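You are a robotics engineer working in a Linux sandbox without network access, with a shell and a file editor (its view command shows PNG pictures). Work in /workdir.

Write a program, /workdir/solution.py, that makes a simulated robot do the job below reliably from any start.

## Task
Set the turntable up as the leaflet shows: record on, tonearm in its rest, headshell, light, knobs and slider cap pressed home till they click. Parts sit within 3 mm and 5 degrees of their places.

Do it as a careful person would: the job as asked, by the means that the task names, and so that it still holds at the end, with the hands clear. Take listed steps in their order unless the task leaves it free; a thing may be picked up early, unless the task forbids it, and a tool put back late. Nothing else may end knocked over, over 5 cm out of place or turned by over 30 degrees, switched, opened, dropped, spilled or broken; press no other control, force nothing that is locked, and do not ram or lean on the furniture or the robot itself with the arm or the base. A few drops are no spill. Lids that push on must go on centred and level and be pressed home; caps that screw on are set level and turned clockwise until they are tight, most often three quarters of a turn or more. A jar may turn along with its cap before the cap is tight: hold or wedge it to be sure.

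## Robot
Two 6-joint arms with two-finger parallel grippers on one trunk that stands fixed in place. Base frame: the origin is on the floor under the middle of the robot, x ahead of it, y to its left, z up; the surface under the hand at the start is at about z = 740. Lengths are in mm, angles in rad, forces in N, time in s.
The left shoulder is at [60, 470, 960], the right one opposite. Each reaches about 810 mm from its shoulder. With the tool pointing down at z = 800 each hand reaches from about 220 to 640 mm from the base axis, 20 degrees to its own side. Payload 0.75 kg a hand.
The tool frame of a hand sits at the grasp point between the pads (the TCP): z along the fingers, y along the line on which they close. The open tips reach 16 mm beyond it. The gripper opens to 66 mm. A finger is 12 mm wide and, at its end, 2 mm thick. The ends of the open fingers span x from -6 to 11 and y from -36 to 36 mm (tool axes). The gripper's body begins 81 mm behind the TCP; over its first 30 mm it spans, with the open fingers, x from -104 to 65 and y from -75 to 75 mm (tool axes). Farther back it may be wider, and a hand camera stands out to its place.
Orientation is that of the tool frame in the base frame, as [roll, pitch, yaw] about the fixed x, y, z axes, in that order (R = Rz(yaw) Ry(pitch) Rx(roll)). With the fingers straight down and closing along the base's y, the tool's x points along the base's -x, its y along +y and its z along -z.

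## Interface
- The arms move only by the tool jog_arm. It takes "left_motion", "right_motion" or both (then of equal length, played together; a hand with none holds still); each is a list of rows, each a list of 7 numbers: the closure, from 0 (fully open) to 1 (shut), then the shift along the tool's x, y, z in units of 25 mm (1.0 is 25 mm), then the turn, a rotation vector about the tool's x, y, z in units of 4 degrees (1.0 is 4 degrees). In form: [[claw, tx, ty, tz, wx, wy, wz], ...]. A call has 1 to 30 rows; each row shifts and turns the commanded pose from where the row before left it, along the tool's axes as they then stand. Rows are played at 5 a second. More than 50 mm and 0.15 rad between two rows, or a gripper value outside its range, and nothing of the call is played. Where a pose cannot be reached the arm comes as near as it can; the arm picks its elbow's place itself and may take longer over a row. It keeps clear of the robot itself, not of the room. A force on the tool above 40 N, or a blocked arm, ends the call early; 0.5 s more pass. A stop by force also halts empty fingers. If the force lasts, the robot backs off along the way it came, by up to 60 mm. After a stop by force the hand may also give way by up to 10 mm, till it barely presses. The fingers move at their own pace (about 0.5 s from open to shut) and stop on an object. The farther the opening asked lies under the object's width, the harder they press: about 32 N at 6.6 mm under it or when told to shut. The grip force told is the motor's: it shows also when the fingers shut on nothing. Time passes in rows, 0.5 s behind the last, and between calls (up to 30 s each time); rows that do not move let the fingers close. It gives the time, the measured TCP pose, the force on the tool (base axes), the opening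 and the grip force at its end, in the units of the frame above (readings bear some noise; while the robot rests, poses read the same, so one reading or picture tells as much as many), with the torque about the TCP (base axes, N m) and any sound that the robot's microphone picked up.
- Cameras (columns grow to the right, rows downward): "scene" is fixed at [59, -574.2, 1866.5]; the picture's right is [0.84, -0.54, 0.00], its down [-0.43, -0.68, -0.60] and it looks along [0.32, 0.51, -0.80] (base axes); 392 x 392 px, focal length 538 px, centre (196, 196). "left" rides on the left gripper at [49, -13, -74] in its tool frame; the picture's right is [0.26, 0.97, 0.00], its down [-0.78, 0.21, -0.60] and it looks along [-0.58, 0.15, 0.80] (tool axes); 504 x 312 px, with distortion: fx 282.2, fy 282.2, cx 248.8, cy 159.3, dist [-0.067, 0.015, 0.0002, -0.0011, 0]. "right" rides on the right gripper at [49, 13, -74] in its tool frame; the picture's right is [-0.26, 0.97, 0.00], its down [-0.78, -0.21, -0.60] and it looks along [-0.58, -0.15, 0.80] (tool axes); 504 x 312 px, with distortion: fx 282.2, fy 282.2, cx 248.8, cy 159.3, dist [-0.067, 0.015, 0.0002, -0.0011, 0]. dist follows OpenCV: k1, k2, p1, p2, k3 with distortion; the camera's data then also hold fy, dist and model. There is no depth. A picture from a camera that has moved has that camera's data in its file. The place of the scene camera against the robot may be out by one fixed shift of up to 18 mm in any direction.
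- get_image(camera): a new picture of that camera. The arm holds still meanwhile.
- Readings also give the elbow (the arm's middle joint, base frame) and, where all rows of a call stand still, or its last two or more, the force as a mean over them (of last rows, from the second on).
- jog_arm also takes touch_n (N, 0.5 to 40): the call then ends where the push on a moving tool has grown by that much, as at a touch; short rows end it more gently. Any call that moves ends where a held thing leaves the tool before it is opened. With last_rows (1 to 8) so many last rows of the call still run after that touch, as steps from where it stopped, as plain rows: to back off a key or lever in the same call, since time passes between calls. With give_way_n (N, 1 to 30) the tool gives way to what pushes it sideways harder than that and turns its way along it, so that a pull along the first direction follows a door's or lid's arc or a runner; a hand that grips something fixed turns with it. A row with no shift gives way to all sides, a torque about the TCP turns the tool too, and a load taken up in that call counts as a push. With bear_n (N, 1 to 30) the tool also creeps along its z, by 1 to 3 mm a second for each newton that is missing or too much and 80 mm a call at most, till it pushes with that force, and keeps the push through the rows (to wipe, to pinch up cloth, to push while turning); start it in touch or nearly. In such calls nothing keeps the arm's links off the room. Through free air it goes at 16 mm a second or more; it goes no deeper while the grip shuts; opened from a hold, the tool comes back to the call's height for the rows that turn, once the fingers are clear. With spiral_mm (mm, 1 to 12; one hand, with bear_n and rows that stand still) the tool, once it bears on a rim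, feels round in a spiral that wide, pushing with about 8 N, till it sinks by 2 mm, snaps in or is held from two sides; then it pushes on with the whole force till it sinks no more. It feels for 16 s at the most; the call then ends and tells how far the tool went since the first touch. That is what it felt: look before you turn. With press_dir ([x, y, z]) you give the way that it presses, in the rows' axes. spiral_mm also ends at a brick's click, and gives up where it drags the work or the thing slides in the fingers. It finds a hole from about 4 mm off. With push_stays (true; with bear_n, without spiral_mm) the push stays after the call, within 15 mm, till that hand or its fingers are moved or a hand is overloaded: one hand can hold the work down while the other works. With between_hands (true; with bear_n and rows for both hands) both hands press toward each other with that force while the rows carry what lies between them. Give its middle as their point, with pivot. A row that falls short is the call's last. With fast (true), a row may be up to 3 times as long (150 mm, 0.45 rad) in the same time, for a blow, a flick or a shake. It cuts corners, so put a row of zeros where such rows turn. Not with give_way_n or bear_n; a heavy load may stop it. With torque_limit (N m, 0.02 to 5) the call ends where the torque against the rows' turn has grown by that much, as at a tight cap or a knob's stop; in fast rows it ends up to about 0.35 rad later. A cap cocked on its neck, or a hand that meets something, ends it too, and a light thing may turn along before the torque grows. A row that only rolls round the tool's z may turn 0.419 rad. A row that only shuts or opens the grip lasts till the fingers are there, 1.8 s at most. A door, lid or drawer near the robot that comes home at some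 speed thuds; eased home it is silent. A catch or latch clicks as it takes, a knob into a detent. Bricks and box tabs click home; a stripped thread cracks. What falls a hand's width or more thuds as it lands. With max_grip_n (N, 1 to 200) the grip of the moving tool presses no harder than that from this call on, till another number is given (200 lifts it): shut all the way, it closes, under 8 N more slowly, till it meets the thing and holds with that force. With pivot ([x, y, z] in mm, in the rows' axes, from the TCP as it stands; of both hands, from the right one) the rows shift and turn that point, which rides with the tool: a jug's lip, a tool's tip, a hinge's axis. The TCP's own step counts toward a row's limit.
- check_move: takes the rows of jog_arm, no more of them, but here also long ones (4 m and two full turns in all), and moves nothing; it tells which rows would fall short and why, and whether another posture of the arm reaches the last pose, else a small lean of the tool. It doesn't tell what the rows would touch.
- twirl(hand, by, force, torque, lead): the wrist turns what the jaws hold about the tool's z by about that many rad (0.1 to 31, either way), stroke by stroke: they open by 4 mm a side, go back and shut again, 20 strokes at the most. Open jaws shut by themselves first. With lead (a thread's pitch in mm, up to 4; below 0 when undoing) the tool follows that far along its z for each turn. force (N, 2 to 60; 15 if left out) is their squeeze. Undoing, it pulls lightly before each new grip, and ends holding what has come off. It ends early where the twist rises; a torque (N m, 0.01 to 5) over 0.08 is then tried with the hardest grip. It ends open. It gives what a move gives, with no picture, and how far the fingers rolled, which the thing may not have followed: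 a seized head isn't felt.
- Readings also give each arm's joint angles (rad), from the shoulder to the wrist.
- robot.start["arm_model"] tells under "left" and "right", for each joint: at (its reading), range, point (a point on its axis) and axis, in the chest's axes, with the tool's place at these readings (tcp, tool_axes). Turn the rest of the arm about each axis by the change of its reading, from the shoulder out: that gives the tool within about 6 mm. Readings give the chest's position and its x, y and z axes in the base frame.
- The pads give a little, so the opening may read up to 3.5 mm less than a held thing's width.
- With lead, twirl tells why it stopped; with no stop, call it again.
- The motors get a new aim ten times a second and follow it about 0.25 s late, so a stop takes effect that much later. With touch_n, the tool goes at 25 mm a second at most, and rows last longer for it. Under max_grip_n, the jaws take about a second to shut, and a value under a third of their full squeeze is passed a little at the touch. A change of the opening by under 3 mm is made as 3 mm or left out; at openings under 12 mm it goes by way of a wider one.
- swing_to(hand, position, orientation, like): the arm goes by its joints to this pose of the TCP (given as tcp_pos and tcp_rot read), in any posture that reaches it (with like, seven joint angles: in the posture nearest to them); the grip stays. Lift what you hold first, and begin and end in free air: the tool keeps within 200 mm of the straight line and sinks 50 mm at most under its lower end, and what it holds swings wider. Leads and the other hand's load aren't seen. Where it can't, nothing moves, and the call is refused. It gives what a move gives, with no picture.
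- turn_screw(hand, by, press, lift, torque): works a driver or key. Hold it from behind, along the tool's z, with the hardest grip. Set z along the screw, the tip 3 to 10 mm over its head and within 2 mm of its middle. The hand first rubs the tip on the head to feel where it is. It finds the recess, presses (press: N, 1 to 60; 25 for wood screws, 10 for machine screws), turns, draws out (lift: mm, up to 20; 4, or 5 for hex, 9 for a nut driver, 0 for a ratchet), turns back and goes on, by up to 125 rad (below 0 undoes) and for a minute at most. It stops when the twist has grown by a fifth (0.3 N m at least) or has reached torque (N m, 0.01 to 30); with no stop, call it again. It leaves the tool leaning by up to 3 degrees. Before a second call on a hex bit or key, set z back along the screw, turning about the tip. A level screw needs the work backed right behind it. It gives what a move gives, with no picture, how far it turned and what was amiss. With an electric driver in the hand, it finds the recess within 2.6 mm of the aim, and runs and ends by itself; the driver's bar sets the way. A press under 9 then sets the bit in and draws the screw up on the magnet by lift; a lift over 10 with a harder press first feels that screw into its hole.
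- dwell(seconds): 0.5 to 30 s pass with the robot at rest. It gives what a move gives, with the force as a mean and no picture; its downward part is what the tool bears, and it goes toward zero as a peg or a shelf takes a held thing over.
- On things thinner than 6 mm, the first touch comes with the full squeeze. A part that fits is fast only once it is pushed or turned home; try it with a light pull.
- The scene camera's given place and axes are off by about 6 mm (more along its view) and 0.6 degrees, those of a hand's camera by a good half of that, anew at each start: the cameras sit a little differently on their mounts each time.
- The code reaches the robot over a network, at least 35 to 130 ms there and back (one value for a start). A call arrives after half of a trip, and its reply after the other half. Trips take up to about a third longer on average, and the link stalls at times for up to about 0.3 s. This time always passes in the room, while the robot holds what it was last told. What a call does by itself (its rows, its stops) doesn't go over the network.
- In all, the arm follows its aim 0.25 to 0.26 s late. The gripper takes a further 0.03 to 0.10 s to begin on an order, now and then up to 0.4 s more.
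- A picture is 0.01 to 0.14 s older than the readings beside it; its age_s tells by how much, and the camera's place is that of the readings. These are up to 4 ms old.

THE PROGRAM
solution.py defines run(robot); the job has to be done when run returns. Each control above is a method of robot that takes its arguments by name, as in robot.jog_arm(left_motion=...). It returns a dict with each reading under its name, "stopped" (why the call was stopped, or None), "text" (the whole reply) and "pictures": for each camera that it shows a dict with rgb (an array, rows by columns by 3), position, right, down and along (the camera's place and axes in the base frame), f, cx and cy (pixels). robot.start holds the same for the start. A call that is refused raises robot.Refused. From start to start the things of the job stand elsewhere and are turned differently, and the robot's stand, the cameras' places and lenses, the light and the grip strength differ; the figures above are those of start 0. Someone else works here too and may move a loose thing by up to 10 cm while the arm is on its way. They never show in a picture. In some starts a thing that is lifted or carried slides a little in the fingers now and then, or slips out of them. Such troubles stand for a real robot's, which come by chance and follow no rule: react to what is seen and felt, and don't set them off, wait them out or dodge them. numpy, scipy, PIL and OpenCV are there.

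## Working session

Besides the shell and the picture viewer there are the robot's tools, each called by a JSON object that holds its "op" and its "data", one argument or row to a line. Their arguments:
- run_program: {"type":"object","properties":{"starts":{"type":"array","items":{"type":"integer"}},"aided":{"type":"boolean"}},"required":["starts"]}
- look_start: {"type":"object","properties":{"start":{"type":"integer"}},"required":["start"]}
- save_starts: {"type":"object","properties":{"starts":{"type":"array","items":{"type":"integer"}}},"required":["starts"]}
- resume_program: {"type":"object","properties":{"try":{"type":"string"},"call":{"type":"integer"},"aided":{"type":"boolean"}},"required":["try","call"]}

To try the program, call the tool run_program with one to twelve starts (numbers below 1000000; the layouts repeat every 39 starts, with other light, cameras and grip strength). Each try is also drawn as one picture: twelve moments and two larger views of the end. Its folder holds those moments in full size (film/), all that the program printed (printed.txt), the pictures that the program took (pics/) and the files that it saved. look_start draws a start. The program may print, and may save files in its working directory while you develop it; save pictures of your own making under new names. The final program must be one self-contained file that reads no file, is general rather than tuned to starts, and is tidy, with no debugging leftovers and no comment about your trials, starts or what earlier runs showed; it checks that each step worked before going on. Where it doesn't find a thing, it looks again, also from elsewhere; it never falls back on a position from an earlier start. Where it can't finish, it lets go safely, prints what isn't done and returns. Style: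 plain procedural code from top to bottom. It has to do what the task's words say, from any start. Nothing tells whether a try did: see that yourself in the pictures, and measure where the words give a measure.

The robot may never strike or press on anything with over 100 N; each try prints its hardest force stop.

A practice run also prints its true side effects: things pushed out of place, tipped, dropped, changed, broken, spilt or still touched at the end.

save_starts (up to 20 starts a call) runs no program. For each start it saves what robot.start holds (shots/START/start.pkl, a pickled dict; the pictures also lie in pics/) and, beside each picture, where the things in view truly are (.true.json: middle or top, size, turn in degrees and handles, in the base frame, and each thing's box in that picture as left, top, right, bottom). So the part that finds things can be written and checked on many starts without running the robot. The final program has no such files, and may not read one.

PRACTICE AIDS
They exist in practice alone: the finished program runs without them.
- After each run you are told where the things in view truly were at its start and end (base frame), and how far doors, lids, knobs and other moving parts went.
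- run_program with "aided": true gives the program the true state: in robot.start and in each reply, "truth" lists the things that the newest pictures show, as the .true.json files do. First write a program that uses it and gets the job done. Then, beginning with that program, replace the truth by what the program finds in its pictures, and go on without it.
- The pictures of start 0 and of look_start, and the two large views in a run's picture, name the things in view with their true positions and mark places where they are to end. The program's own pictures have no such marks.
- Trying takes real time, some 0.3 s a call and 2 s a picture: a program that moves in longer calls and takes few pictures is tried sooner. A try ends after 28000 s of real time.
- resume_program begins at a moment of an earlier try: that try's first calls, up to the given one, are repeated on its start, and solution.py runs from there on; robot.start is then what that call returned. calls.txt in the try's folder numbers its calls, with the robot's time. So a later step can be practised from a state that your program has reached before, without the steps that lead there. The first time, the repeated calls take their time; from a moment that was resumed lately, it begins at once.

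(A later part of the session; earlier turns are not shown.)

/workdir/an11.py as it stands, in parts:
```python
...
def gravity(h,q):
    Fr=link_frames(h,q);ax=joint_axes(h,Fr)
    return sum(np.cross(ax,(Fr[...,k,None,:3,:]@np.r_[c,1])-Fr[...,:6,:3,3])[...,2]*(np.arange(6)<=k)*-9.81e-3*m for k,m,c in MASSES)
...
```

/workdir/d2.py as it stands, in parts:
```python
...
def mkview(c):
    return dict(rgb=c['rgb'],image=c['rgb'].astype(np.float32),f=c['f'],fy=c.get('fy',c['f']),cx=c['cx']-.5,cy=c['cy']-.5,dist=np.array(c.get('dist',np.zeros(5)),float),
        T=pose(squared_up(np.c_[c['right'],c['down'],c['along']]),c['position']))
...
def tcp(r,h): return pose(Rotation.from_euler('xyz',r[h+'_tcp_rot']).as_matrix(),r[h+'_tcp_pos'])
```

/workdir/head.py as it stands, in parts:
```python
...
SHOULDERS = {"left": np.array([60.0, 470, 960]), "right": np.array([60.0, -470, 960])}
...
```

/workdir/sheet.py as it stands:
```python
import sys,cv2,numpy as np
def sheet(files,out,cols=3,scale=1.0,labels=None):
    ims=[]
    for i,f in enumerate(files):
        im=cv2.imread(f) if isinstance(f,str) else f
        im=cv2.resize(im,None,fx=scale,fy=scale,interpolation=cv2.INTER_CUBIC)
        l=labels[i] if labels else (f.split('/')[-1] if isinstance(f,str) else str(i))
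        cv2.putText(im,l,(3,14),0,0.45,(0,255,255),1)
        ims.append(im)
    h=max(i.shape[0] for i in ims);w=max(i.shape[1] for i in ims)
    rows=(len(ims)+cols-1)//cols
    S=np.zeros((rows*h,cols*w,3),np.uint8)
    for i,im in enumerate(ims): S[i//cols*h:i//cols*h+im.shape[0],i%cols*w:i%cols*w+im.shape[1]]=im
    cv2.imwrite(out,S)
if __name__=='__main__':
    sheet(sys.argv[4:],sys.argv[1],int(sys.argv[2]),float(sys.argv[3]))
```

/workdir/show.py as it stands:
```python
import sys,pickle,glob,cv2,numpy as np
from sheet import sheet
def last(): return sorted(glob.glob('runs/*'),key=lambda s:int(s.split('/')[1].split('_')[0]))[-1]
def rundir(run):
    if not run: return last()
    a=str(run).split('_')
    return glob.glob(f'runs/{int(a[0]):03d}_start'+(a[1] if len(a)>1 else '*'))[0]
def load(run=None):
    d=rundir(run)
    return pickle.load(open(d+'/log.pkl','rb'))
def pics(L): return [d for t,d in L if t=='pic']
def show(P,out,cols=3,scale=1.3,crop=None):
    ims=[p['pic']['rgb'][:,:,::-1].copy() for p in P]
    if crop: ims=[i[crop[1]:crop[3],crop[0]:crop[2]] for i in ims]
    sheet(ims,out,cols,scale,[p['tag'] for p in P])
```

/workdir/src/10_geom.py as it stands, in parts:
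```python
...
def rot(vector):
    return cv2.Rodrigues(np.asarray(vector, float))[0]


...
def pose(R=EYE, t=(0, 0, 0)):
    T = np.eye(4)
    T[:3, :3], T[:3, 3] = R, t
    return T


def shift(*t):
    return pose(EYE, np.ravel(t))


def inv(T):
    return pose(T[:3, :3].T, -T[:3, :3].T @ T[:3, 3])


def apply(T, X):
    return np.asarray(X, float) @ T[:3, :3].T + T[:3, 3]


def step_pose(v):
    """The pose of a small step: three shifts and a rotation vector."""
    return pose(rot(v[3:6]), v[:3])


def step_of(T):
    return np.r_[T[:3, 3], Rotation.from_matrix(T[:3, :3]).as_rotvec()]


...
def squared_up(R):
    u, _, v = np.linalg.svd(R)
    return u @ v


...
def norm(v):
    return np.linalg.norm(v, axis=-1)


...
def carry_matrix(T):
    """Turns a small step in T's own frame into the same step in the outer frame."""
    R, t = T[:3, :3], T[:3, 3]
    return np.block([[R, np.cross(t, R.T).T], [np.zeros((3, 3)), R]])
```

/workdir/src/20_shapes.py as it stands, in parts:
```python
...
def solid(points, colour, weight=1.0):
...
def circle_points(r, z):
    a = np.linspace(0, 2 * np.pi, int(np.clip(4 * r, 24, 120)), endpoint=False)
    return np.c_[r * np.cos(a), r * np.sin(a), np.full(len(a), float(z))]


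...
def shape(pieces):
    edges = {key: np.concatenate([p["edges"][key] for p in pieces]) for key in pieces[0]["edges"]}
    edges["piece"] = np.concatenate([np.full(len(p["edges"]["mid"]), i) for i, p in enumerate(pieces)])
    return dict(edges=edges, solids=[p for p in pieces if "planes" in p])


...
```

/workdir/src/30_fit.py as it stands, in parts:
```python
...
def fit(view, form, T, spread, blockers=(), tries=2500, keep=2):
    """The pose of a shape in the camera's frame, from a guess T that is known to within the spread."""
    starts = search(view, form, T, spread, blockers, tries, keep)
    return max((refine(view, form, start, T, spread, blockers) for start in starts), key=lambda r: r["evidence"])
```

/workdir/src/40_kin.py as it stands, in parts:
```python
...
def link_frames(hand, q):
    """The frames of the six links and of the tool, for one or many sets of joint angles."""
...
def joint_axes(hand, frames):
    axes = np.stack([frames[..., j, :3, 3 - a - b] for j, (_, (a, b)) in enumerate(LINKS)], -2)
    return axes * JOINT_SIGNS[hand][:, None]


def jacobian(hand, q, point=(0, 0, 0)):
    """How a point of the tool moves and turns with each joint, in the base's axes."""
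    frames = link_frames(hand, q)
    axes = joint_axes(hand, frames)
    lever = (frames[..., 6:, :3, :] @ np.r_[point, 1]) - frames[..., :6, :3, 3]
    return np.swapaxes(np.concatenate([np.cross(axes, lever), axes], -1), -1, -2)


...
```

```bash
cd /workdir && cat > fing.py <<'EOF'
F={'t0': -2.08, 't1': 7.86, 'ti': 0.02, 'to': 1.71, 'b0': -24.03, 'b1': 19.99, 'bi': 6.08, 'bo': 28.74, 'cx': 17.97, 'cz': -48.88, 'cr': 8.67, 'c1': 28.67, 'sl': -1.78, 'sx': -2.57}
def fing(G,w):
    g=type('g',(),G);P=[]
    for s in(-1,1):
        M=np.diag([1,s,1.]);o=np.array([0,w/2,0])
        X=np.array([(g.t0,g.ti,16),(g.t1,g.ti,16),(g.t0,g.to,16),(g.t1,g.to,16),(g.b0,g.bi,-45),(g.b1,g.bi,-45),(g.b0,g.bo,-45),(g.b1,g.bo,-45)],float)
        p=solid((X+o)@M,'dark');e=p['edges'];m=e['mid']@M-o
        f=(16-m[:,2])/61;top=m[:,0]>0;outer=m[:,1]>(g.ti+g.to)/2+f*((g.bi+g.bo)/2-(g.ti+g.to)/2)
        e['weight']*=(m[:,2]>15.9)|((m[:,2]>-30)&(top==outer));P.append(p)
        c=circle_points(g.cr,0)[:,[0,2,1]]
        X=np.vstack([c+[0,5,0],c+[0,g.c1,0]+np.outer(c[:,2]*g.sl/10+c[:,0]*g.sx/10,[0,1,0])])+[g.cx,0,g.cz]
        p=solid((X+o)@M,'dark');e=p['edges'];m=e['mid']@M-o
        e['weight']*=0;P.append(p)
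    return shape(P)
EOF
cat > an13.py <<'EOF'
exec(open('d2.py').read()+open('src/40_kin.py').read()+open('fing.py').read()+open('an11.py').read().split('JI=[0,1,3,4,5,6]')[1].split('for run')[0])
import sys
np.set_printoptions(precision=1)
def fuse(h,q,T):
    J=jacobian(h,q);F=link_frames(h,q)[6];e=np.r_[T[:3,3]-F[:3,3],step_of(T@inv(F))[3:]];W=1/np.array([.1]*3+[1e-3]*3)**2
    return q+np.linalg.solve((J.T*W)@J+np.eye(6)/.00055**2,(J.T*W)@e)
data={}
for run in ('9_13','9_19','9_23'):
    out,B,M=pickle.load(open(f'cal{run}.pkl','rb'));L=load(run)
    for h in ('right','left'):
        D=[d for d in out if d['h']==h];D=[d for d in D if np.allclose(d['B'],D[-1]['B'])]
        if len(D)<25 or (run,h)==('9_19','right'): continue
        P=[p for p in pics(L) if p['tag'][:3]=='gri' and p['cam']==h][:3];v=mkview(P[0]['pic']);C0=inv(tcp(P[0]['r'],h))@v['T'];fo=[]
        for p in P:
            r=fit(mkview(p['pic']),fing(F,p['r'][h+'_gripper_width']),inv(C0),carry_matrix(C0)@np.diag([3,3,3,.005,.005,.005]));fo.append((r['T'],r['information']))
        for d in D: d['q']=fuse(h,d['q'],d['tcp']);d['dir']=np.tanh((d['hist'][-1]['q']-d['hist'][-2]['q'])/.01)
        data[run,h]=(D,C0,fo)
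def solve(h,D,C0,fo,sg,noise=(.15,5e-4)):
    basis=lambda d:[np.ones(6),np.sin(d['q']),np.cos(d['q']),gravity(h,d['q'])/[43,265,227,78,37,10.4],d['dir'],d['q']-[0,0,1.5,0,0,0],np.sin(2*d['q']),np.cos(2*d['q']),np.tanh(gravity(h,d['q'])/.05)]
    sig=np.r_[[.05]*6,[sg.get('e',0)]*12,[sg.get('g',0)]*6,[sg.get('d',0)]*6,[sg.get('k',0)]*6,[sg.get('e2',0)]*12,[sg.get('s',0)]*6,[sg.get('mt',0)]*3,[sg.get('mr',0)]*3,[3]*3,[.004]*3,.3,.3,.005,np.tile([sg.get('lt',0)]*3+[sg.get('lr',0)]*3,6)]+1e-9
    x=np.zeros(len(sig));S=shift(SHOULDERS[h])
    for it in range(6):
        H=np.diag(1/sig**2);b=-x/sig**2;cost=(x/sig)@(x/sig);C=C0@step_pose(x[60:66]);Mo=S@step_pose(x[54:60])@inv(S);E=[]
        for Z,I in fo:
            A=np.zeros((6,len(x)));A[:,60:66]=-carry_matrix(C);r=step_of(inv(Z)@inv(C));H+=A.T@I@A;b-=A.T@I@r;cost+=r@I@r
        for d in D:
            Bs=np.array(basis(d));Fr=link_frames(h,d['q']+(Bs*x[:54].reshape(9,6)).sum(0));Fr=Mo@Fr;ax=joint_axes(h,Fr);Cw=Fr[6]@C;Bw=d['B']@step_pose([x[66],x[67],0,0,0,x[68]])
            Jq=np.c_[np.cross(Fr[:6,:3,3],ax),ax].T;Ad=-carry_matrix(inv(Bw))
            A=np.c_[Ad@np.hstack([Jq*bb for bb in Bs]+[carry_matrix(S),carry_matrix(Cw)]),np.eye(6)[:,[0,1,5]],Ad@np.hstack([carry_matrix(f) for f in Fr[:6]])]
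            r=step_of(inv(d['T'])@inv(Cw)@Bw)+A[:,69:]@x[69:]
            N=carry_matrix(inv(Bw)@Fr[6])@np.diag([noise[0]]*3+[noise[1]]*3);Sg=np.linalg.inv(d['info']+1e-6*np.eye(6))+N@N.T;I=np.linalg.inv(Sg);c=r@I@r;w=1/(1+c/20)
            H+=w*A.T@I@A;b-=w*A.T@I@r;cost+=20*np.log(1+c/20)+np.linalg.slogdet(Sg)[1]+55;E.append(carry_matrix(inv(Fr[6])@Bw)@r)
        x+=np.linalg.solve(H,b)
    E=np.array(E)
    return x,cost+np.linalg.slogdet(H*np.outer(sig,sig))[1],np.median(norm(E[:,:3])),1e3*np.median(norm(E[:,3:]))
base=dict(mt=3,mr=.005)
for name,sg in eval(sys.argv[1]):
    R=[solve(k[1],*v,sg) for k,v in data.items()]
    print(name,sg,'nll',np.array([r[1] for r in R]),round(sum(r[1] for r in R)),'mm',np.array([r[2] for r in R]).round(2).tolist(),'mrad',np.array([r[3] for r in R]))
    if name=='v':
        for r in R: x=r[0];print('  off',1e3*x[:6],'g',x[18:24]*100,'mount',x[54:57],1e3*x[57:60],'s',1e3*x[48:54],'k',1e3*x[30:36])
EOF
python an13.py "[('0',{}),('v',base),('',dict(mt=3)),('',dict(base,e=.005)),('',dict(base,g=.2)),('',dict(base,d=.002)),('',dict(base,k=.005)),('',dict(base,e2=.003)),('',dict(base,s=.003)),('',dict(base,lt=1)),('',dict(base,lr=.003))]"
```

```text
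0 {} nll [ 684.2 1207.8  997.5  610.1 1195.6] 4695 mm [0.58, 1.04, 0.96, 0.57, 1.14] mrad [3.5 4.6 4.7 2.8 6.6]
v {'mt': 3, 'mr': 0.005} nll [594.  747.7 723.4 600.9 743.4] 3409 mm [0.49, 0.64, 0.6, 0.56, 0.65] mrad [2.6 2.8 2.8 2.5 3.1]
  off [-15.5   2.    1.   35.9  25.  -18.6] g [ 0.  0. -0.  0. -0.  0.] mount [ 3.4 -0.2  1.1] [ 5.4 -2.5 -0.2] s [ 0.  0.  0. -0. -0.  0.] k [ 0.  0. -0.  0.  0.  0.]
  off [ 13.7   7.1  -6.2 -16.  -51.7  52.3] g [ 0. -0. -0.  0. -0.  0.] mount [-7.5  2.5  1.6] [ 2.3 -3.9 -0.1] s [ 0.  0. -0.  0. -0.  0.] k [ 0. -0.  0. -0.  0. -0.]
  off [ 22.6  -0.7   4.2 -70.   15.7  19.6] g [ 0. -0.  0. -0.  0.  0.] mount [ 3.7 -2.8  2.2] [ 4.6 -1.8 -0.2] s [ 0. -0.  0.  0.  0.  0.] k [ 0. -0.  0.  0.  0.  0.]
  off [-5.1  1.6 -4.1  9.9  7.3 -5.4] g [ 0.  0. -0.  0.  0.  0.] mount [-0.7 -0.4  0.6] [ 3.   0.1 -0.1] s [ 0.  0. -0. -0.  0.  0.] k [ 0.  0. -0.  0.  0.  0.]
  off [ -0.7   1.8   6.3  -9.1  35.6 -75.9] g [ 0. -0. -0.  0.  0.  0.] mount [ 6.7 -1.8  2.9] [ 2.  -4.1  0. ] s [ 0.  0.  0.  0. -0.  0.] k [ 0.  0.  0. -0. -0. -0.]
 {'mt': 3} nll [623.9 807.5 776.1 615.  803.2] 3626 mm [0.54, 0.88, 0.73, 0.61, 0.72] mrad [3.  4.5 3.6 2.8 4.4]
 {'mt': 3, 'mr': 0.005, 'e': 0.005} nll [625.2 745.7 753.6 631.2 748. ] 3504 mm [0.47, 0.58, 0.53, 0.49, 0.61] mrad [2.5 2.6 2.8 2.3 3.3]
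 {'mt': 3, 'mr': 0.005, 'g': 0.2} nll [600.7 745.9 731.6 610.3 743.7] 3432 mm [0.49, 0.63, 0.61, 0.57, 0.65] mrad [2.7 3.  2.8 2.5 3.3]
 {'mt': 3, 'mr': 0.005, 'd': 0.002} nll [620.  765.9 747.3 628.8 774.3] 3536 mm [0.52, 0.6, 0.58, 0.58, 0.65] mrad [2.6 2.6 2.6 2.5 3.3]
 {'mt': 3, 'mr': 0.005, 'k': 0.005} nll [611.3 747.4 741.2 618.2 742.2] 3460 mm [0.48, 0.61, 0.54, 0.5, 0.62] mrad [2.6 2.7 2.7 2.3 3.2]
 {'mt': 3, 'mr': 0.005, 'e2': 0.003} nll [631.2 749.3 758.3 635.2 752.2] 3526 mm [0.47, 0.58, 0.56, 0.5, 0.62] mrad [2.5 2.5 2.8 2.3 3.3]
 {'mt': 3, 'mr': 0.005, 's': 0.003} nll [605.9 753.  736.2 614.8 753.6] 3464 mm [0.49, 0.62, 0.6, 0.58, 0.67] mrad [2.6 3.  2.8 2.5 3.2]
 {'mt': 3, 'mr': 0.005, 'lt': 1} nll [563.  661.9 677.9 542.5 663.2] 3109 mm [0.24, 0.29, 0.31, 0.26, 0.35] mrad [1.3 1.6 1.5 1.5 2. ]
 {'mt': 3, 'mr': 0.005, 'lr': 0.003} nll [560.1 677.8 675.3 545.8 659.1] 3118 mm [0.29, 0.38, 0.31, 0.26, 0.38] mrad [1.6 1.7 1.4 1.5 2. ]
```

```bash
cd /workdir && sed -i "s/print('  off'.*/print('  off',1e3*x[:6],'mount',x[54:57],1e3*x[57:60],'cam',x[60:63],1e3*x[63:66],'\\\\n',(x[69:].reshape(6,6)*[1,1,1,1e3,1e3,1e3])[:,:].ravel())/" an13.py && python an13.py "[('',dict(base,lt=1,lr=.003)),('v',dict(base,lt=2,lr=.005)),('',dict(lt=2,lr=.005)),('',dict(lt=2,lr=.003)),('',dict(base,lt=1,lr=.003,g=.2)),('',dict(base,lt=1,lr=.003,e=.003)),('',dict(base,lt=1,lr=.003,d=.001)),('',dict(base,lt=1,lr=.003,s=.002)),('',dict(base,lt=1,lr=.003,k=.003))]"
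```

```text
 {'mt': 3, 'mr': 0.005, 'lt': 1, 'lr': 0.003} nll [579.3 652.7 684.4 557.5 662.9] 3137 mm [0.27, 0.29, 0.29, 0.25, 0.32] mrad [1.2 1.6 1.3 1.3 1.9]
v {'mt': 3, 'mr': 0.005, 'lt': 2, 'lr': 0.005} nll [599.8 668.8 702.2 578.3 681. ] 3230 mm [0.26, 0.28, 0.29, 0.25, 0.32] mrad [1.2 1.6 1.4 1.3 1.9]
  off [-13.4  -1.    0.5  35.2  24.6 -19.5] mount [3.7 0.5 1.5] [ 2.3  0.  -0.1] cam [ 0.2 -3.2 -1.6] [0.5 0.7 2.4] 
 [-0.9 -0.1  0.6  0.1 -0.  -0.1 -0.  -0.1 -0.   1.2 -0.  -0.5  0.5 -0.1  0.2  1.2  0.   0.4 -0.2  0.1  0.2 -0.7  0.2  0.4  0.1  0.1  0.1  0.5  0.2 -0.2  0.7 -0.3  0.1 -1.6 -1.1 -0.2]
  off [ 12.    6.4  -7.6 -16.2 -50.3  51.9] mount [-6.7  0.7  1.3] [ 3.1 -1.3 -0.1] cam [ 1.4 -1.6 -1. ] [ 0.3  1.3 -5.5] 
 [-1.8  0.4  0.6  3.2  0.1 -0.1  0.1  0.4  0.   1.1  0.1 -0.6  0.9  0.4 -0.   0.8 -0.1  0.2 -1.  -0.2 -0.   1.5 -0.5  0.2  0.2 -0.2 -0.3  1.9 -0.5 -0.5  1.2 -0.  -0.3  0.4 -2.  -0.5]
  off [ 26.   -2.2   5.2 -70.5  14.4  16.7] mount [ 3.8 -2.8  1.3] [ 5.4  0.3 -0.3] cam [-4.2  2.2  0.9] [ 0.7 -4.4  5.1] 
 [-0.3 -0.3  0.6 -1.5 -0.  -0.3 -0.  -0.3  0.2 -2.  -0.   0.8 -1.  -0.3  0.1 -4.2  0.1  0.7  0.4  0.   0.1  1.1  0.1  0.7 -0.   0.  -0.1 -0.8  0.1 -0.2  0.7  0.7 -0.1  3.3 -0.7 -0.2]
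  off [-5.3 -0.7 -4.1  9.2  6.9 -5.3] mount [-0.3 -0.2  1. ] [-0.2  1.7 -0.1] cam [-2.9 -2.1 10.2] [-5.8 -1.3 -0.1] 
 [-0.3  0.   0.4  0.5 -0.  -0.1 -0.   0.  -0.1 -0.  -0.   0.3 -0.1  0.  -0.  -0.2 -0.   0.1  0.2 -0.  -0.   0.1  0.1  0.1 -0.1 -0.  -0.  -0.4  0.1 -0.1  1.1 -0.1 -0.  -0.7 -2.8 -0.1]
  off [  4.   -1.1   6.9 -10.3  35.5 -74.5] mount [ 6.8 -1.8  2.2] [ 4.1 -3.1 -0. ] cam [-2.  -2.8 -2.5] [ 2.5 -2.4  2.9] 
 [-1.1 -0.   1.  -1.2 -0.  -0.   0.  -0.   0.4 -1.5 -0.   2.4  0.2 -0.   0.3 -2.9  0.1  0.1 -0.1  0.   0.3  1.7  0.4  0.1 -0.6  0.   0.   0.7  0.4  0.7  1.1  0.2  0.   1.5 -1.9  0.7]
 {'lt': 2, 'lr': 0.005} nll [630.7 739.7 750.8 570.5 794.9] 3487 mm [0.37, 0.5, 0.42, 0.27, 0.58] mrad [1.4 1.6 1.9 1.5 2.4]
 {'lt': 2, 'lr': 0.003} nll [623.7 733.9 745.7 563.5 789.9] 3457 mm [0.37, 0.49, 0.41, 0.27, 0.58] mrad [1.4 1.6 1.9 1.5 2.4]
 {'mt': 3, 'mr': 0.005, 'lt': 1, 'lr': 0.003, 'g': 0.2} nll [586.1 660.  693.3 567.  670.5] 3177 mm [0.27, 0.3, 0.28, 0.24, 0.33] mrad [1.3 1.5 1.3 1.4 2. ]
 {'mt': 3, 'mr': 0.005, 'lt': 1, 'lr': 0.003, 'e': 0.003} nll [600.4 664.6 705.  582.4 681.6] 3234 mm [0.26, 0.31, 0.27, 0.24, 0.33] mrad [1.3 1.7 1.2 1.3 1.9]
 {'mt': 3, 'mr': 0.005, 'lt': 1, 'lr': 0.003, 'd': 0.001} nll [597.8 673.9 699.7 580.4 683.8] 3235 mm [0.25, 0.28, 0.26, 0.25, 0.32] mrad [1.2 1.7 1.3 1.4 2. ]
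 {'mt': 3, 'mr': 0.005, 'lt': 1, 'lr': 0.003, 's': 0.002} nll [590.5 664.5 695.1 569.7 673.9] 3194 mm [0.26, 0.28, 0.29, 0.26, 0.32] mrad [1.3 1.6 1.4 1.4 2. ]
 {'mt': 3, 'mr': 0.005, 'lt': 1, 'lr': 0.003, 'k': 0.003} nll [592.3 663.1 698.6 574.4 675.8] 3204 mm [0.25, 0.31, 0.29, 0.24, 0.33] mrad [1.3 1.8 1.3 1.3 2. ]
```

```bash
cd /workdir && cat > src/40_kin.py <<'EOF'
# ---------------------------------------------------------------- the arms' geometry

def link_frames(hand, q, true=True):
    """The frames of the six links and of the tool: as they truly stand, or as the motors read."""
    q = np.asarray(q, float) * JOINT_SIGNS[hand]
    errors = ARMS[hand].error_poses if true else [np.eye(4)] * 7
    T, frames = shift(SHOULDERS[hand]) @ errors[0], []
    for j, (offset, (a, b)) in enumerate(LINKS):
        joint = np.tile(shift(offset), q.shape[:-1] + (1, 1))
        joint[..., a, a] = joint[..., b, b] = np.cos(q[..., j])
        joint[..., b, a], joint[..., a, b] = np.sin(q[..., j]), -np.sin(q[..., j])
        T = T @ joint @ errors[j + 1]
        frames.append(T)
    return np.stack(frames + [T @ shift(0, 0, HAND_LENGTH)], -3)


def tool_pose(hand, q=None, true=True):
    return link_frames(hand, ARMS[hand].q if q is None else q, true)[..., 6, :, :]


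def joint_axes(hand, frames):
    axes = np.stack([frames[..., j, :3, axis] for j, axis in enumerate(JOINT_AXES)], -2)
    return axes * JOINT_SIGNS[hand][:, None]


def jacobian(hand, q, point=(0, 0, 0)):
    """How a point of the tool moves and turns with each joint, in the robot's axes."""
    frames = link_frames(hand, q)
    axes = joint_axes(hand, frames)
    lever = (frames[..., 6:, :3, :] @ np.r_[point, 1]) - frames[..., :6, :3, 3]
    return np.swapaxes(np.concatenate([np.cross(axes, lever), axes], -1), -1, -2)


def gap_between(A, B, point=(0, 0, 0)):
    """The shift of a point and the turn that lead from pose A to pose B, in the outer axes."""
    return np.r_[apply(B, point) - apply(A, point), step_of(B @ inv(A))[3:]]


def rough_joints(hand, T, wrist_side):
    """Joint readings for tool poses, good to a few mm, with the wrist bent to one side; NaN out of reach."""
    arm = ARMS[hand]
    T = inv(shift(SHOULDERS[hand]) @ arm.error_poses[0]) @ T
    x, y, z = np.moveaxis(T[..., :3, 3] - HAND_LENGTH * T[..., :3, 2], -1, 0)
    upper, fore = norm(LINKS[2][0]), norm(LINKS[3][0])
    crook = np.arctan2(LINKS[2][0][0], LINKS[2][0][2])
    cosine = (x * x + y * y + z * z - upper ** 2 - fore ** 2) / (2 * upper * fore)
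    bend = np.where(np.abs(cosine) < np.cos(LEAST_BEND), np.arccos(np.clip(cosine, -1, 1)), np.nan)
    waist = np.arctan2(y, x)
    lean = np.arctan2(np.hypot(x, y), z) - np.arctan2(fore * np.sin(bend), upper + fore * np.cos(bend))
    c, s = np.cos(lean + bend), np.sin(lean + bend)
    forearm_axes = np.array([[np.cos(waist) * c, np.sin(waist) * c, -s], [-np.sin(waist), np.cos(waist), 0 * s],
                             [np.cos(waist) * s, np.sin(waist) * s, c]])
    M = np.einsum("ij...,...jk->ik...", forearm_axes, T[..., :3, :3])
    q = np.stack([waist, lean - crook, bend + crook, np.arctan2(wrist_side * M[1, 2], wrist_side * M[0, 2]),
                  wrist_side * np.arccos(np.clip(M[2, 2], -1, 1)),
                  np.arctan2(wrist_side * M[2, 1], -wrist_side * M[2, 0])], -1)
    return (q - arm.errors[range(1, 7), 3 + JOINT_AXES]) * JOINT_SIGNS[hand]


def exact_joints(hand, T, q):
    """The joint readings near q at which the tool stands at T."""
    scale = np.repeat([1, 200], 3)
    for _ in range(4):
        J = jacobian(hand, q) * scale[:, None]
        step = np.linalg.solve(J.T @ J + np.eye(6), J.T @ (gap_between(tool_pose(hand, q), T) * scale))
        q = q + step * min(1, 0.3 / (np.abs(step).max() + 1e-9))
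    return q


def joint_room(hand, q):
    """How far the joints are from their limits and the wrist from standing straight."""
    low, high = ARMS[hand].limits.T
    room = np.minimum(np.minimum(q - low, high - q).min(-1), np.abs(q[..., 4]) - 0.15)
    return np.nan_to_num(room, nan=-1)


def sag(hand, q):
    """How far the joints give under the arm's own weight."""
    frames = link_frames(hand, q)
    axes, torque = joint_axes(hand, frames), 0
    for link, mass, middle in MASSES:
        lever = frames[..., link, None, :3, :] @ np.r_[middle, 1] - frames[..., :6, :3, 3]
        torque = torque - 9.81e-3 * mass * np.cross(axes, lever)[..., 2] * (np.arange(6) <= link)
    return torque * SAG_PER_TORQUE


def calibrate(hand):
    """Fits the errors of an arm's mount, links and camera to its sightings of the fingers and of the base."""
    arm = ARMS[hand]
    stands = sorted({s["stand"] for s in arm.sightings} - {None})
    for _ in range(4):
        x = arm.errors.ravel()
        weights = np.r_[1 / ERROR_SPREADS.ravel() ** 2, np.tile([1 / 30 ** 2, 1 / 30 ** 2, 1 / 0.2 ** 2], len(stands))]
        H, pull = np.diag(weights), -weights * np.r_[x, np.zeros(3 * len(stands))]
        for s in arm.sightings:
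            frames = link_frames(hand, s["q"])
            eye = frames[6] @ camera_pose(hand)
            thing = frames[6] if s["stand"] is None else arm.stands[s["stand"]]
            A = np.zeros((6, len(weights)))
            for k, frame in enumerate([shift(SHOULDERS[hand]), *frames[:6], eye]):
                if s["stand"] is not None or k == 7:
                    A[:, 6 * k:6 * k + 6] = -carry_matrix(inv(thing) @ frame)
            if s["stand"] is not None:
                k = len(x) + 3 * stands.index(s["stand"])
                A[:, k:k + 3] = np.eye(6)[:, [0, 1, 5]]
            miss = step_of(inv(eye @ s["T"]) @ thing)
            noise = carry_matrix(inv(thing) @ frames[6]) * np.repeat([0.15, 0.0005], 3)
            W = np.linalg.inv(np.linalg.inv(s["information"] + 1e-6 * np.eye(6)) + noise @ noise.T)
            s["misfit"] = miss @ W @ miss
            W = W / (1 + s["misfit"] / 30) if s.get("known") else W
            s["known"] = True
            H, pull = H + A.T @ W @ A, pull - A.T @ W @ miss
        step = np.linalg.solve(H, pull)
        arm.errors = arm.errors + step[:len(x)].reshape(8, 6)
        arm.error_poses = [step_pose(e) for e in arm.errors]
        for stand, (dx, dy, turn) in zip(stands, step[len(x):].reshape(-1, 3)):
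            arm.stands[stand] = arm.stands[stand] @ step_pose([dx, dy, 0, 0, 0, turn])
    arm.doubt = np.linalg.inv(H)


def camera_pose(hand):
    """Where the camera truly sits in the tool's frame."""
    return ARMS[hand].camera @ ARMS[hand].error_poses[7]


EOF
cat > src/50_move.py <<'EOF'
# ---------------------------------------------------------------- moving the arms

def read_pose(reply, hand):
    return pose(Rotation.from_euler("xyz", reply[hand + "_tcp_rot"]).as_matrix(), reply[hand + "_tcp_pos"])


def take_readings(reply):
    """Notes a reply. The joint readings are coarse, so they are fused with the finer pose reading."""
    for hand, arm in ARMS.items():
        q = np.delete(reply[hand + "_joint angles"], 2)
        J, weights = jacobian(hand, q), np.repeat([1 / 0.1 ** 2, 1 / 0.001 ** 2], 3)
        miss = gap_between(tool_pose(hand, q, true=False), read_pose(reply, hand))
        arm.q = q + np.linalg.solve((J.T * weights) @ J + np.eye(6) / 0.00055 ** 2, (J.T * weights) @ miss)
        arm.width = reply[hand + "_gripper_width"]
        arm.force = np.array(reply.get(hand + "_mean force", reply[hand + "_ft_force"]))
    JOB.reply = reply
    return reply


def play(hand, aims, rest=3, **options):
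    """Sends the arm through joint aims, one row each, and lets it come to rest."""
    arm = ARMS[hand]
    poses = tool_pose(hand, np.array([arm.aim, *aims]), true=False)
    steps = [step_of(inv(a) @ b) / ROW_UNITS for a, b in zip(poses, poses[1:])] + rest * [np.zeros(6)]
    rows = [[float(arm.claw), *step.tolist()] for step in steps]
    for first in range(0, len(rows), 30):
        reply = take_readings(JOB.robot.jog_arm(**{hand + "_motion": rows[first:first + 30]}, **options))
        if reply["stopped"]:
            break
    if reply["stopped"] or "bear_n" in options:
        arm.aim, arm.bias = arm.q - sag(hand, arm.q), np.zeros(6)
    elif len(aims):
        arm.aim = aims[-1]
    return reply


def glide(hand, T, pace=12, rest=3, **options):
    """Moves the tool straight to T at about pace mm a row, leading the joints by their sag and friction."""
    arm = ARMS[hand]
    start = tool_pose(hand)
    gap = gap_between(start, T)
    count = int(max(norm(gap[:3]) / pace, norm(gap[3:]) / 0.07)) + 1
    shares = np.arange(1, count + 1) / count
    if count > 1:
        shares = np.r_[shares[:-1], 1 - 0.3 / count, 1]
    path = [arm.q]
    for s in shares:
        path.append(exact_joints(hand, pose(rot(s * gap[3:]) @ start[:3, :3], start[:3, 3] + s * gap[:3]), path[-1]))
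    path = np.array(path)
    if joint_room(hand, path[-1]) < -0.05 or norm(gap_between(tool_pose(hand, path[-1]), T)[:3]) > 4:
        raise Setback("a pose is out of reach")
    ways = np.tanh(np.diff(path, axis=0) / np.diff(shares, prepend=0)[:, None] / 0.002)
    reply = play(hand, path[1:] - sag(hand, path[1:]) - arm.bias + FRICTION * ways, rest, **options)
    if not reply["stopped"]:
        learn_bias(hand, ways[-1])
    return reply


def learn_bias(hand, way):
    """Notes what sag and friction leave unexplained in the joints that were just driven the given way."""
    arm = ARMS[hand]
    bias = arm.q - arm.aim - sag(hand, arm.q) + FRICTION * way
    arm.bias = np.clip(arm.bias + np.abs(way) * (bias - arm.bias), -0.05, 0.05)


def settle(hand, T, point=(0, 0, 0), within=0.7, axis=None, tries=8):
    """Nudges the tool till the given point of it lies where T has it. Misses along the axis count little."""
    arm = ARMS[hand]
    for attempt in range(tries + 1):
        gap = gap_between(tool_pose(hand), T, point)
        if axis is not None:
            gap[:3] -= axis * np.clip(gap[:3] @ axis, -1, 1)
        if norm(gap[:3]) < within and norm(gap[3:]) < 0.015 or attempt == tries:
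            return norm(gap[:3])
        J = jacobian(hand, arm.q, point) * np.repeat([1, 40], 3)[:, None]
        damping = np.diag([15, 15, 15, 40, 40, 20]) ** 2
        step = np.linalg.solve(J.T @ J + damping, J.T @ (gap * np.repeat([1, 40], 3)))
        way = np.sign(step) * (np.abs(step) * norm(J.T) > 0.2)
        aim = np.where(way, arm.q + 0.8 * step - sag(hand, arm.q) - arm.bias + 0.8 * FRICTION * way, arm.aim)
        aim = np.where(way * (aim - arm.aim) < 0.8 * np.abs(step), arm.aim + 0.8 * step * np.abs(way), aim)
        if play(hand, [aim], rest=2)["stopped"]:
            raise Setback("the hand was stopped")
        learn_bias(hand, 0.8 * way)


def swing(hand, q):
    """Moves the arm by its joints to the readings q."""
    arm = ARMS[hand]
    aim = np.clip(q - sag(hand, q) + FRICTION * np.tanh((q - arm.q) / 0.05), *arm.limits.T)
    T = tool_pose(hand, aim, true=False)
    try:
        reply = take_readings(JOB.robot.swing_to(hand=hand, position=T[:3, 3].tolist(), like=np.insert(aim, 2, 0).tolist(),
                                                 orientation=Rotation.from_matrix(T[:3, :3]).as_euler("xyz").tolist()))
    except JOB.robot.Refused as refusal:
        raise Setback(f"a swing was refused: {refusal}") from None
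    arm.aim, arm.bias = aim, np.zeros(6)
    if reply["stopped"]:
        arm.aim = arm.q - sag(hand, arm.q)
        raise Setback(f"a swing was stopped: {reply['stopped']}")


def set_opening(hand, width, **options):
    ARMS[hand].claw = float(np.clip(1 - width / FULL_OPENING, 0, 1))
    return play(hand, [], rest=3, **options)


def take_picture(hand):
    """A picture of a hand's camera, with the camera's true place."""
    picture = JOB.robot.get_image(camera=hand)["pictures"][hand]
    return make_view(hand, picture)


def make_view(hand, picture):
    arm = ARMS[hand]
    rgb = np.asarray(picture["rgb"])
    return dict(hand=hand, q=arm.q, width=arm.width, rgb=rgb, image=rgb.astype(np.float32), f=picture["f"],
                fy=picture.get("fy", picture["f"]), cx=picture["cx"] - 0.5, cy=picture["cy"] - 0.5,
                dist=np.array(picture.get("dist", np.zeros(5)), float), T=tool_pose(hand) @ camera_pose(hand))


def wake_up(robot):
    """Sets up what is known about the arms from the start's readings."""
    JOB.robot = robot
    for hand in SHOULDERS:
        picture = robot.start["pictures"][hand]
        eye = pose(squared_up(np.c_[picture["right"], picture["down"], picture["along"]]), picture["position"])
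        ARMS[hand] = SimpleNamespace(
            limits=np.delete(robot.start["arm_model"][hand]["range"], 2, 0), errors=np.zeros((8, 6)),
            error_poses=[np.eye(4)] * 8, camera=inv(read_pose(robot.start, hand)) @ eye, sightings=[], stands={},
            doubt=np.diag(ERROR_SPREADS.ravel() ** 2), claw=0.0, bias=np.zeros(6), held=None, hold=None)
    take_readings(robot.start)
    for hand, arm in ARMS.items():
        arm.aim = arm.q - sag(hand, arm.q)


EOF
cat > src/00_head.py <<'EOF'
"""Sets the turntable up as its leaflet shows, with two arms and their hand cameras."""
from itertools import product
from types import SimpleNamespace

import cv2
import numpy as np
from scipy.spatial import ConvexHull
from scipy.spatial.transform import Rotation

EYE = np.eye(3)
UP = EYE[2]
TABLE = 740.0

# The arms: waist, shoulder, elbow, forearm, wrist and roll.
SHOULDERS = {"left": np.array([60.0, 470, 960]), "right": np.array([60.0, -470, 960])}
JOINT_SIGNS = {"left": np.array([-1, 1, 1, -1, 1, -1]), "right": np.ones(6)}
JOINT_AXES = np.array([2, 1, 1, 2, 1, 2])
LINKS = [(offset, ((axis + 1) % 3, (axis + 2) % 3)) for axis, offset in
         zip(JOINT_AXES, [(0, 0, 0), (0, 0, 0), (59.55, 0, 300), (0, 0, 300), (0, 0, 0), (0, 0, 0)])]
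HAND_LENGTH = 199.8
FULL_OPENING = 66.0
LEAST_BEND = 0.15
MASSES = [(1, 0.8, (10, 0, 210)), (2, 0.32, (0, 0, 110)), (3, 0.41, (0, 0, -45)), (4, 0.115, (0, 0, 42)),
          (5, 0.85, (-17, 0, 112))]
SAG_PER_TORQUE = np.array([0, 2.6, 2.2, 9, 7, 0]) / 1000
FRICTION = np.array([3.5, 12, 7, 2.5, 2, 5.5]) / 1000
ROW_UNITS = np.repeat([25, np.radians(4)], 3)

# How far off the mount, the six links and the camera may be: three shifts and three turns each.
ERROR_SPREADS = np.repeat([[3, 0.005]] + 6 * [[0.7, 0.002]] + [[3, 0.004]], 3, axis=1)
ERROR_SPREADS[range(1, 7), 3 + JOINT_AXES] = [0.02, 0.01, 0.01, 0.045, 0.045, 0.045]

# For each colour, how redness, yellowness and brightness drop at its outer edge, and how much any edge counts.
COLOURS = ["any", "dark", "light", "steel", "red", "yellow", "blue", "green", "gold", "orange", "teal", "wood"]
TINTS = np.array([[0, 0, 0, 1], [0, 0, -0.6, 0.2], [0, 0, 0.6, 0.2], [-0.3, -1, 0, 0.55], [1, 0, 0, 0.1],
                  [0, 1, 0, 0.1], [-0.3, -1, 0, 0.1], [-1, 0, 0, 0.1], [0.3, 1, 0, 0.15], [1, 0.4, 0, 0.1],
                  [-1, -0.5, 0, 0.1], [1, 0.6, 0, 0.3]], np.float32)
EDGE_NOISE = 1.5

JOB = SimpleNamespace()
ARMS = {}
PLACES = {}


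class Setback(Exception):
    """A step that didn't work and may be tried again."""


EOF
python - <<'EOF'
from show import *
d=pickle.load(open('shots/14/start.pkl','rb'))
import cv2
a=cv2.imread('runs/009_start13/film.png');print(a.shape)
cv2.imwrite('v/a.png',cv2.resize(a,None,fx=.75,fy=.75,interpolation=cv2.INTER_AREA))
EOF
```

```text
(1000, 1280, 3)
```

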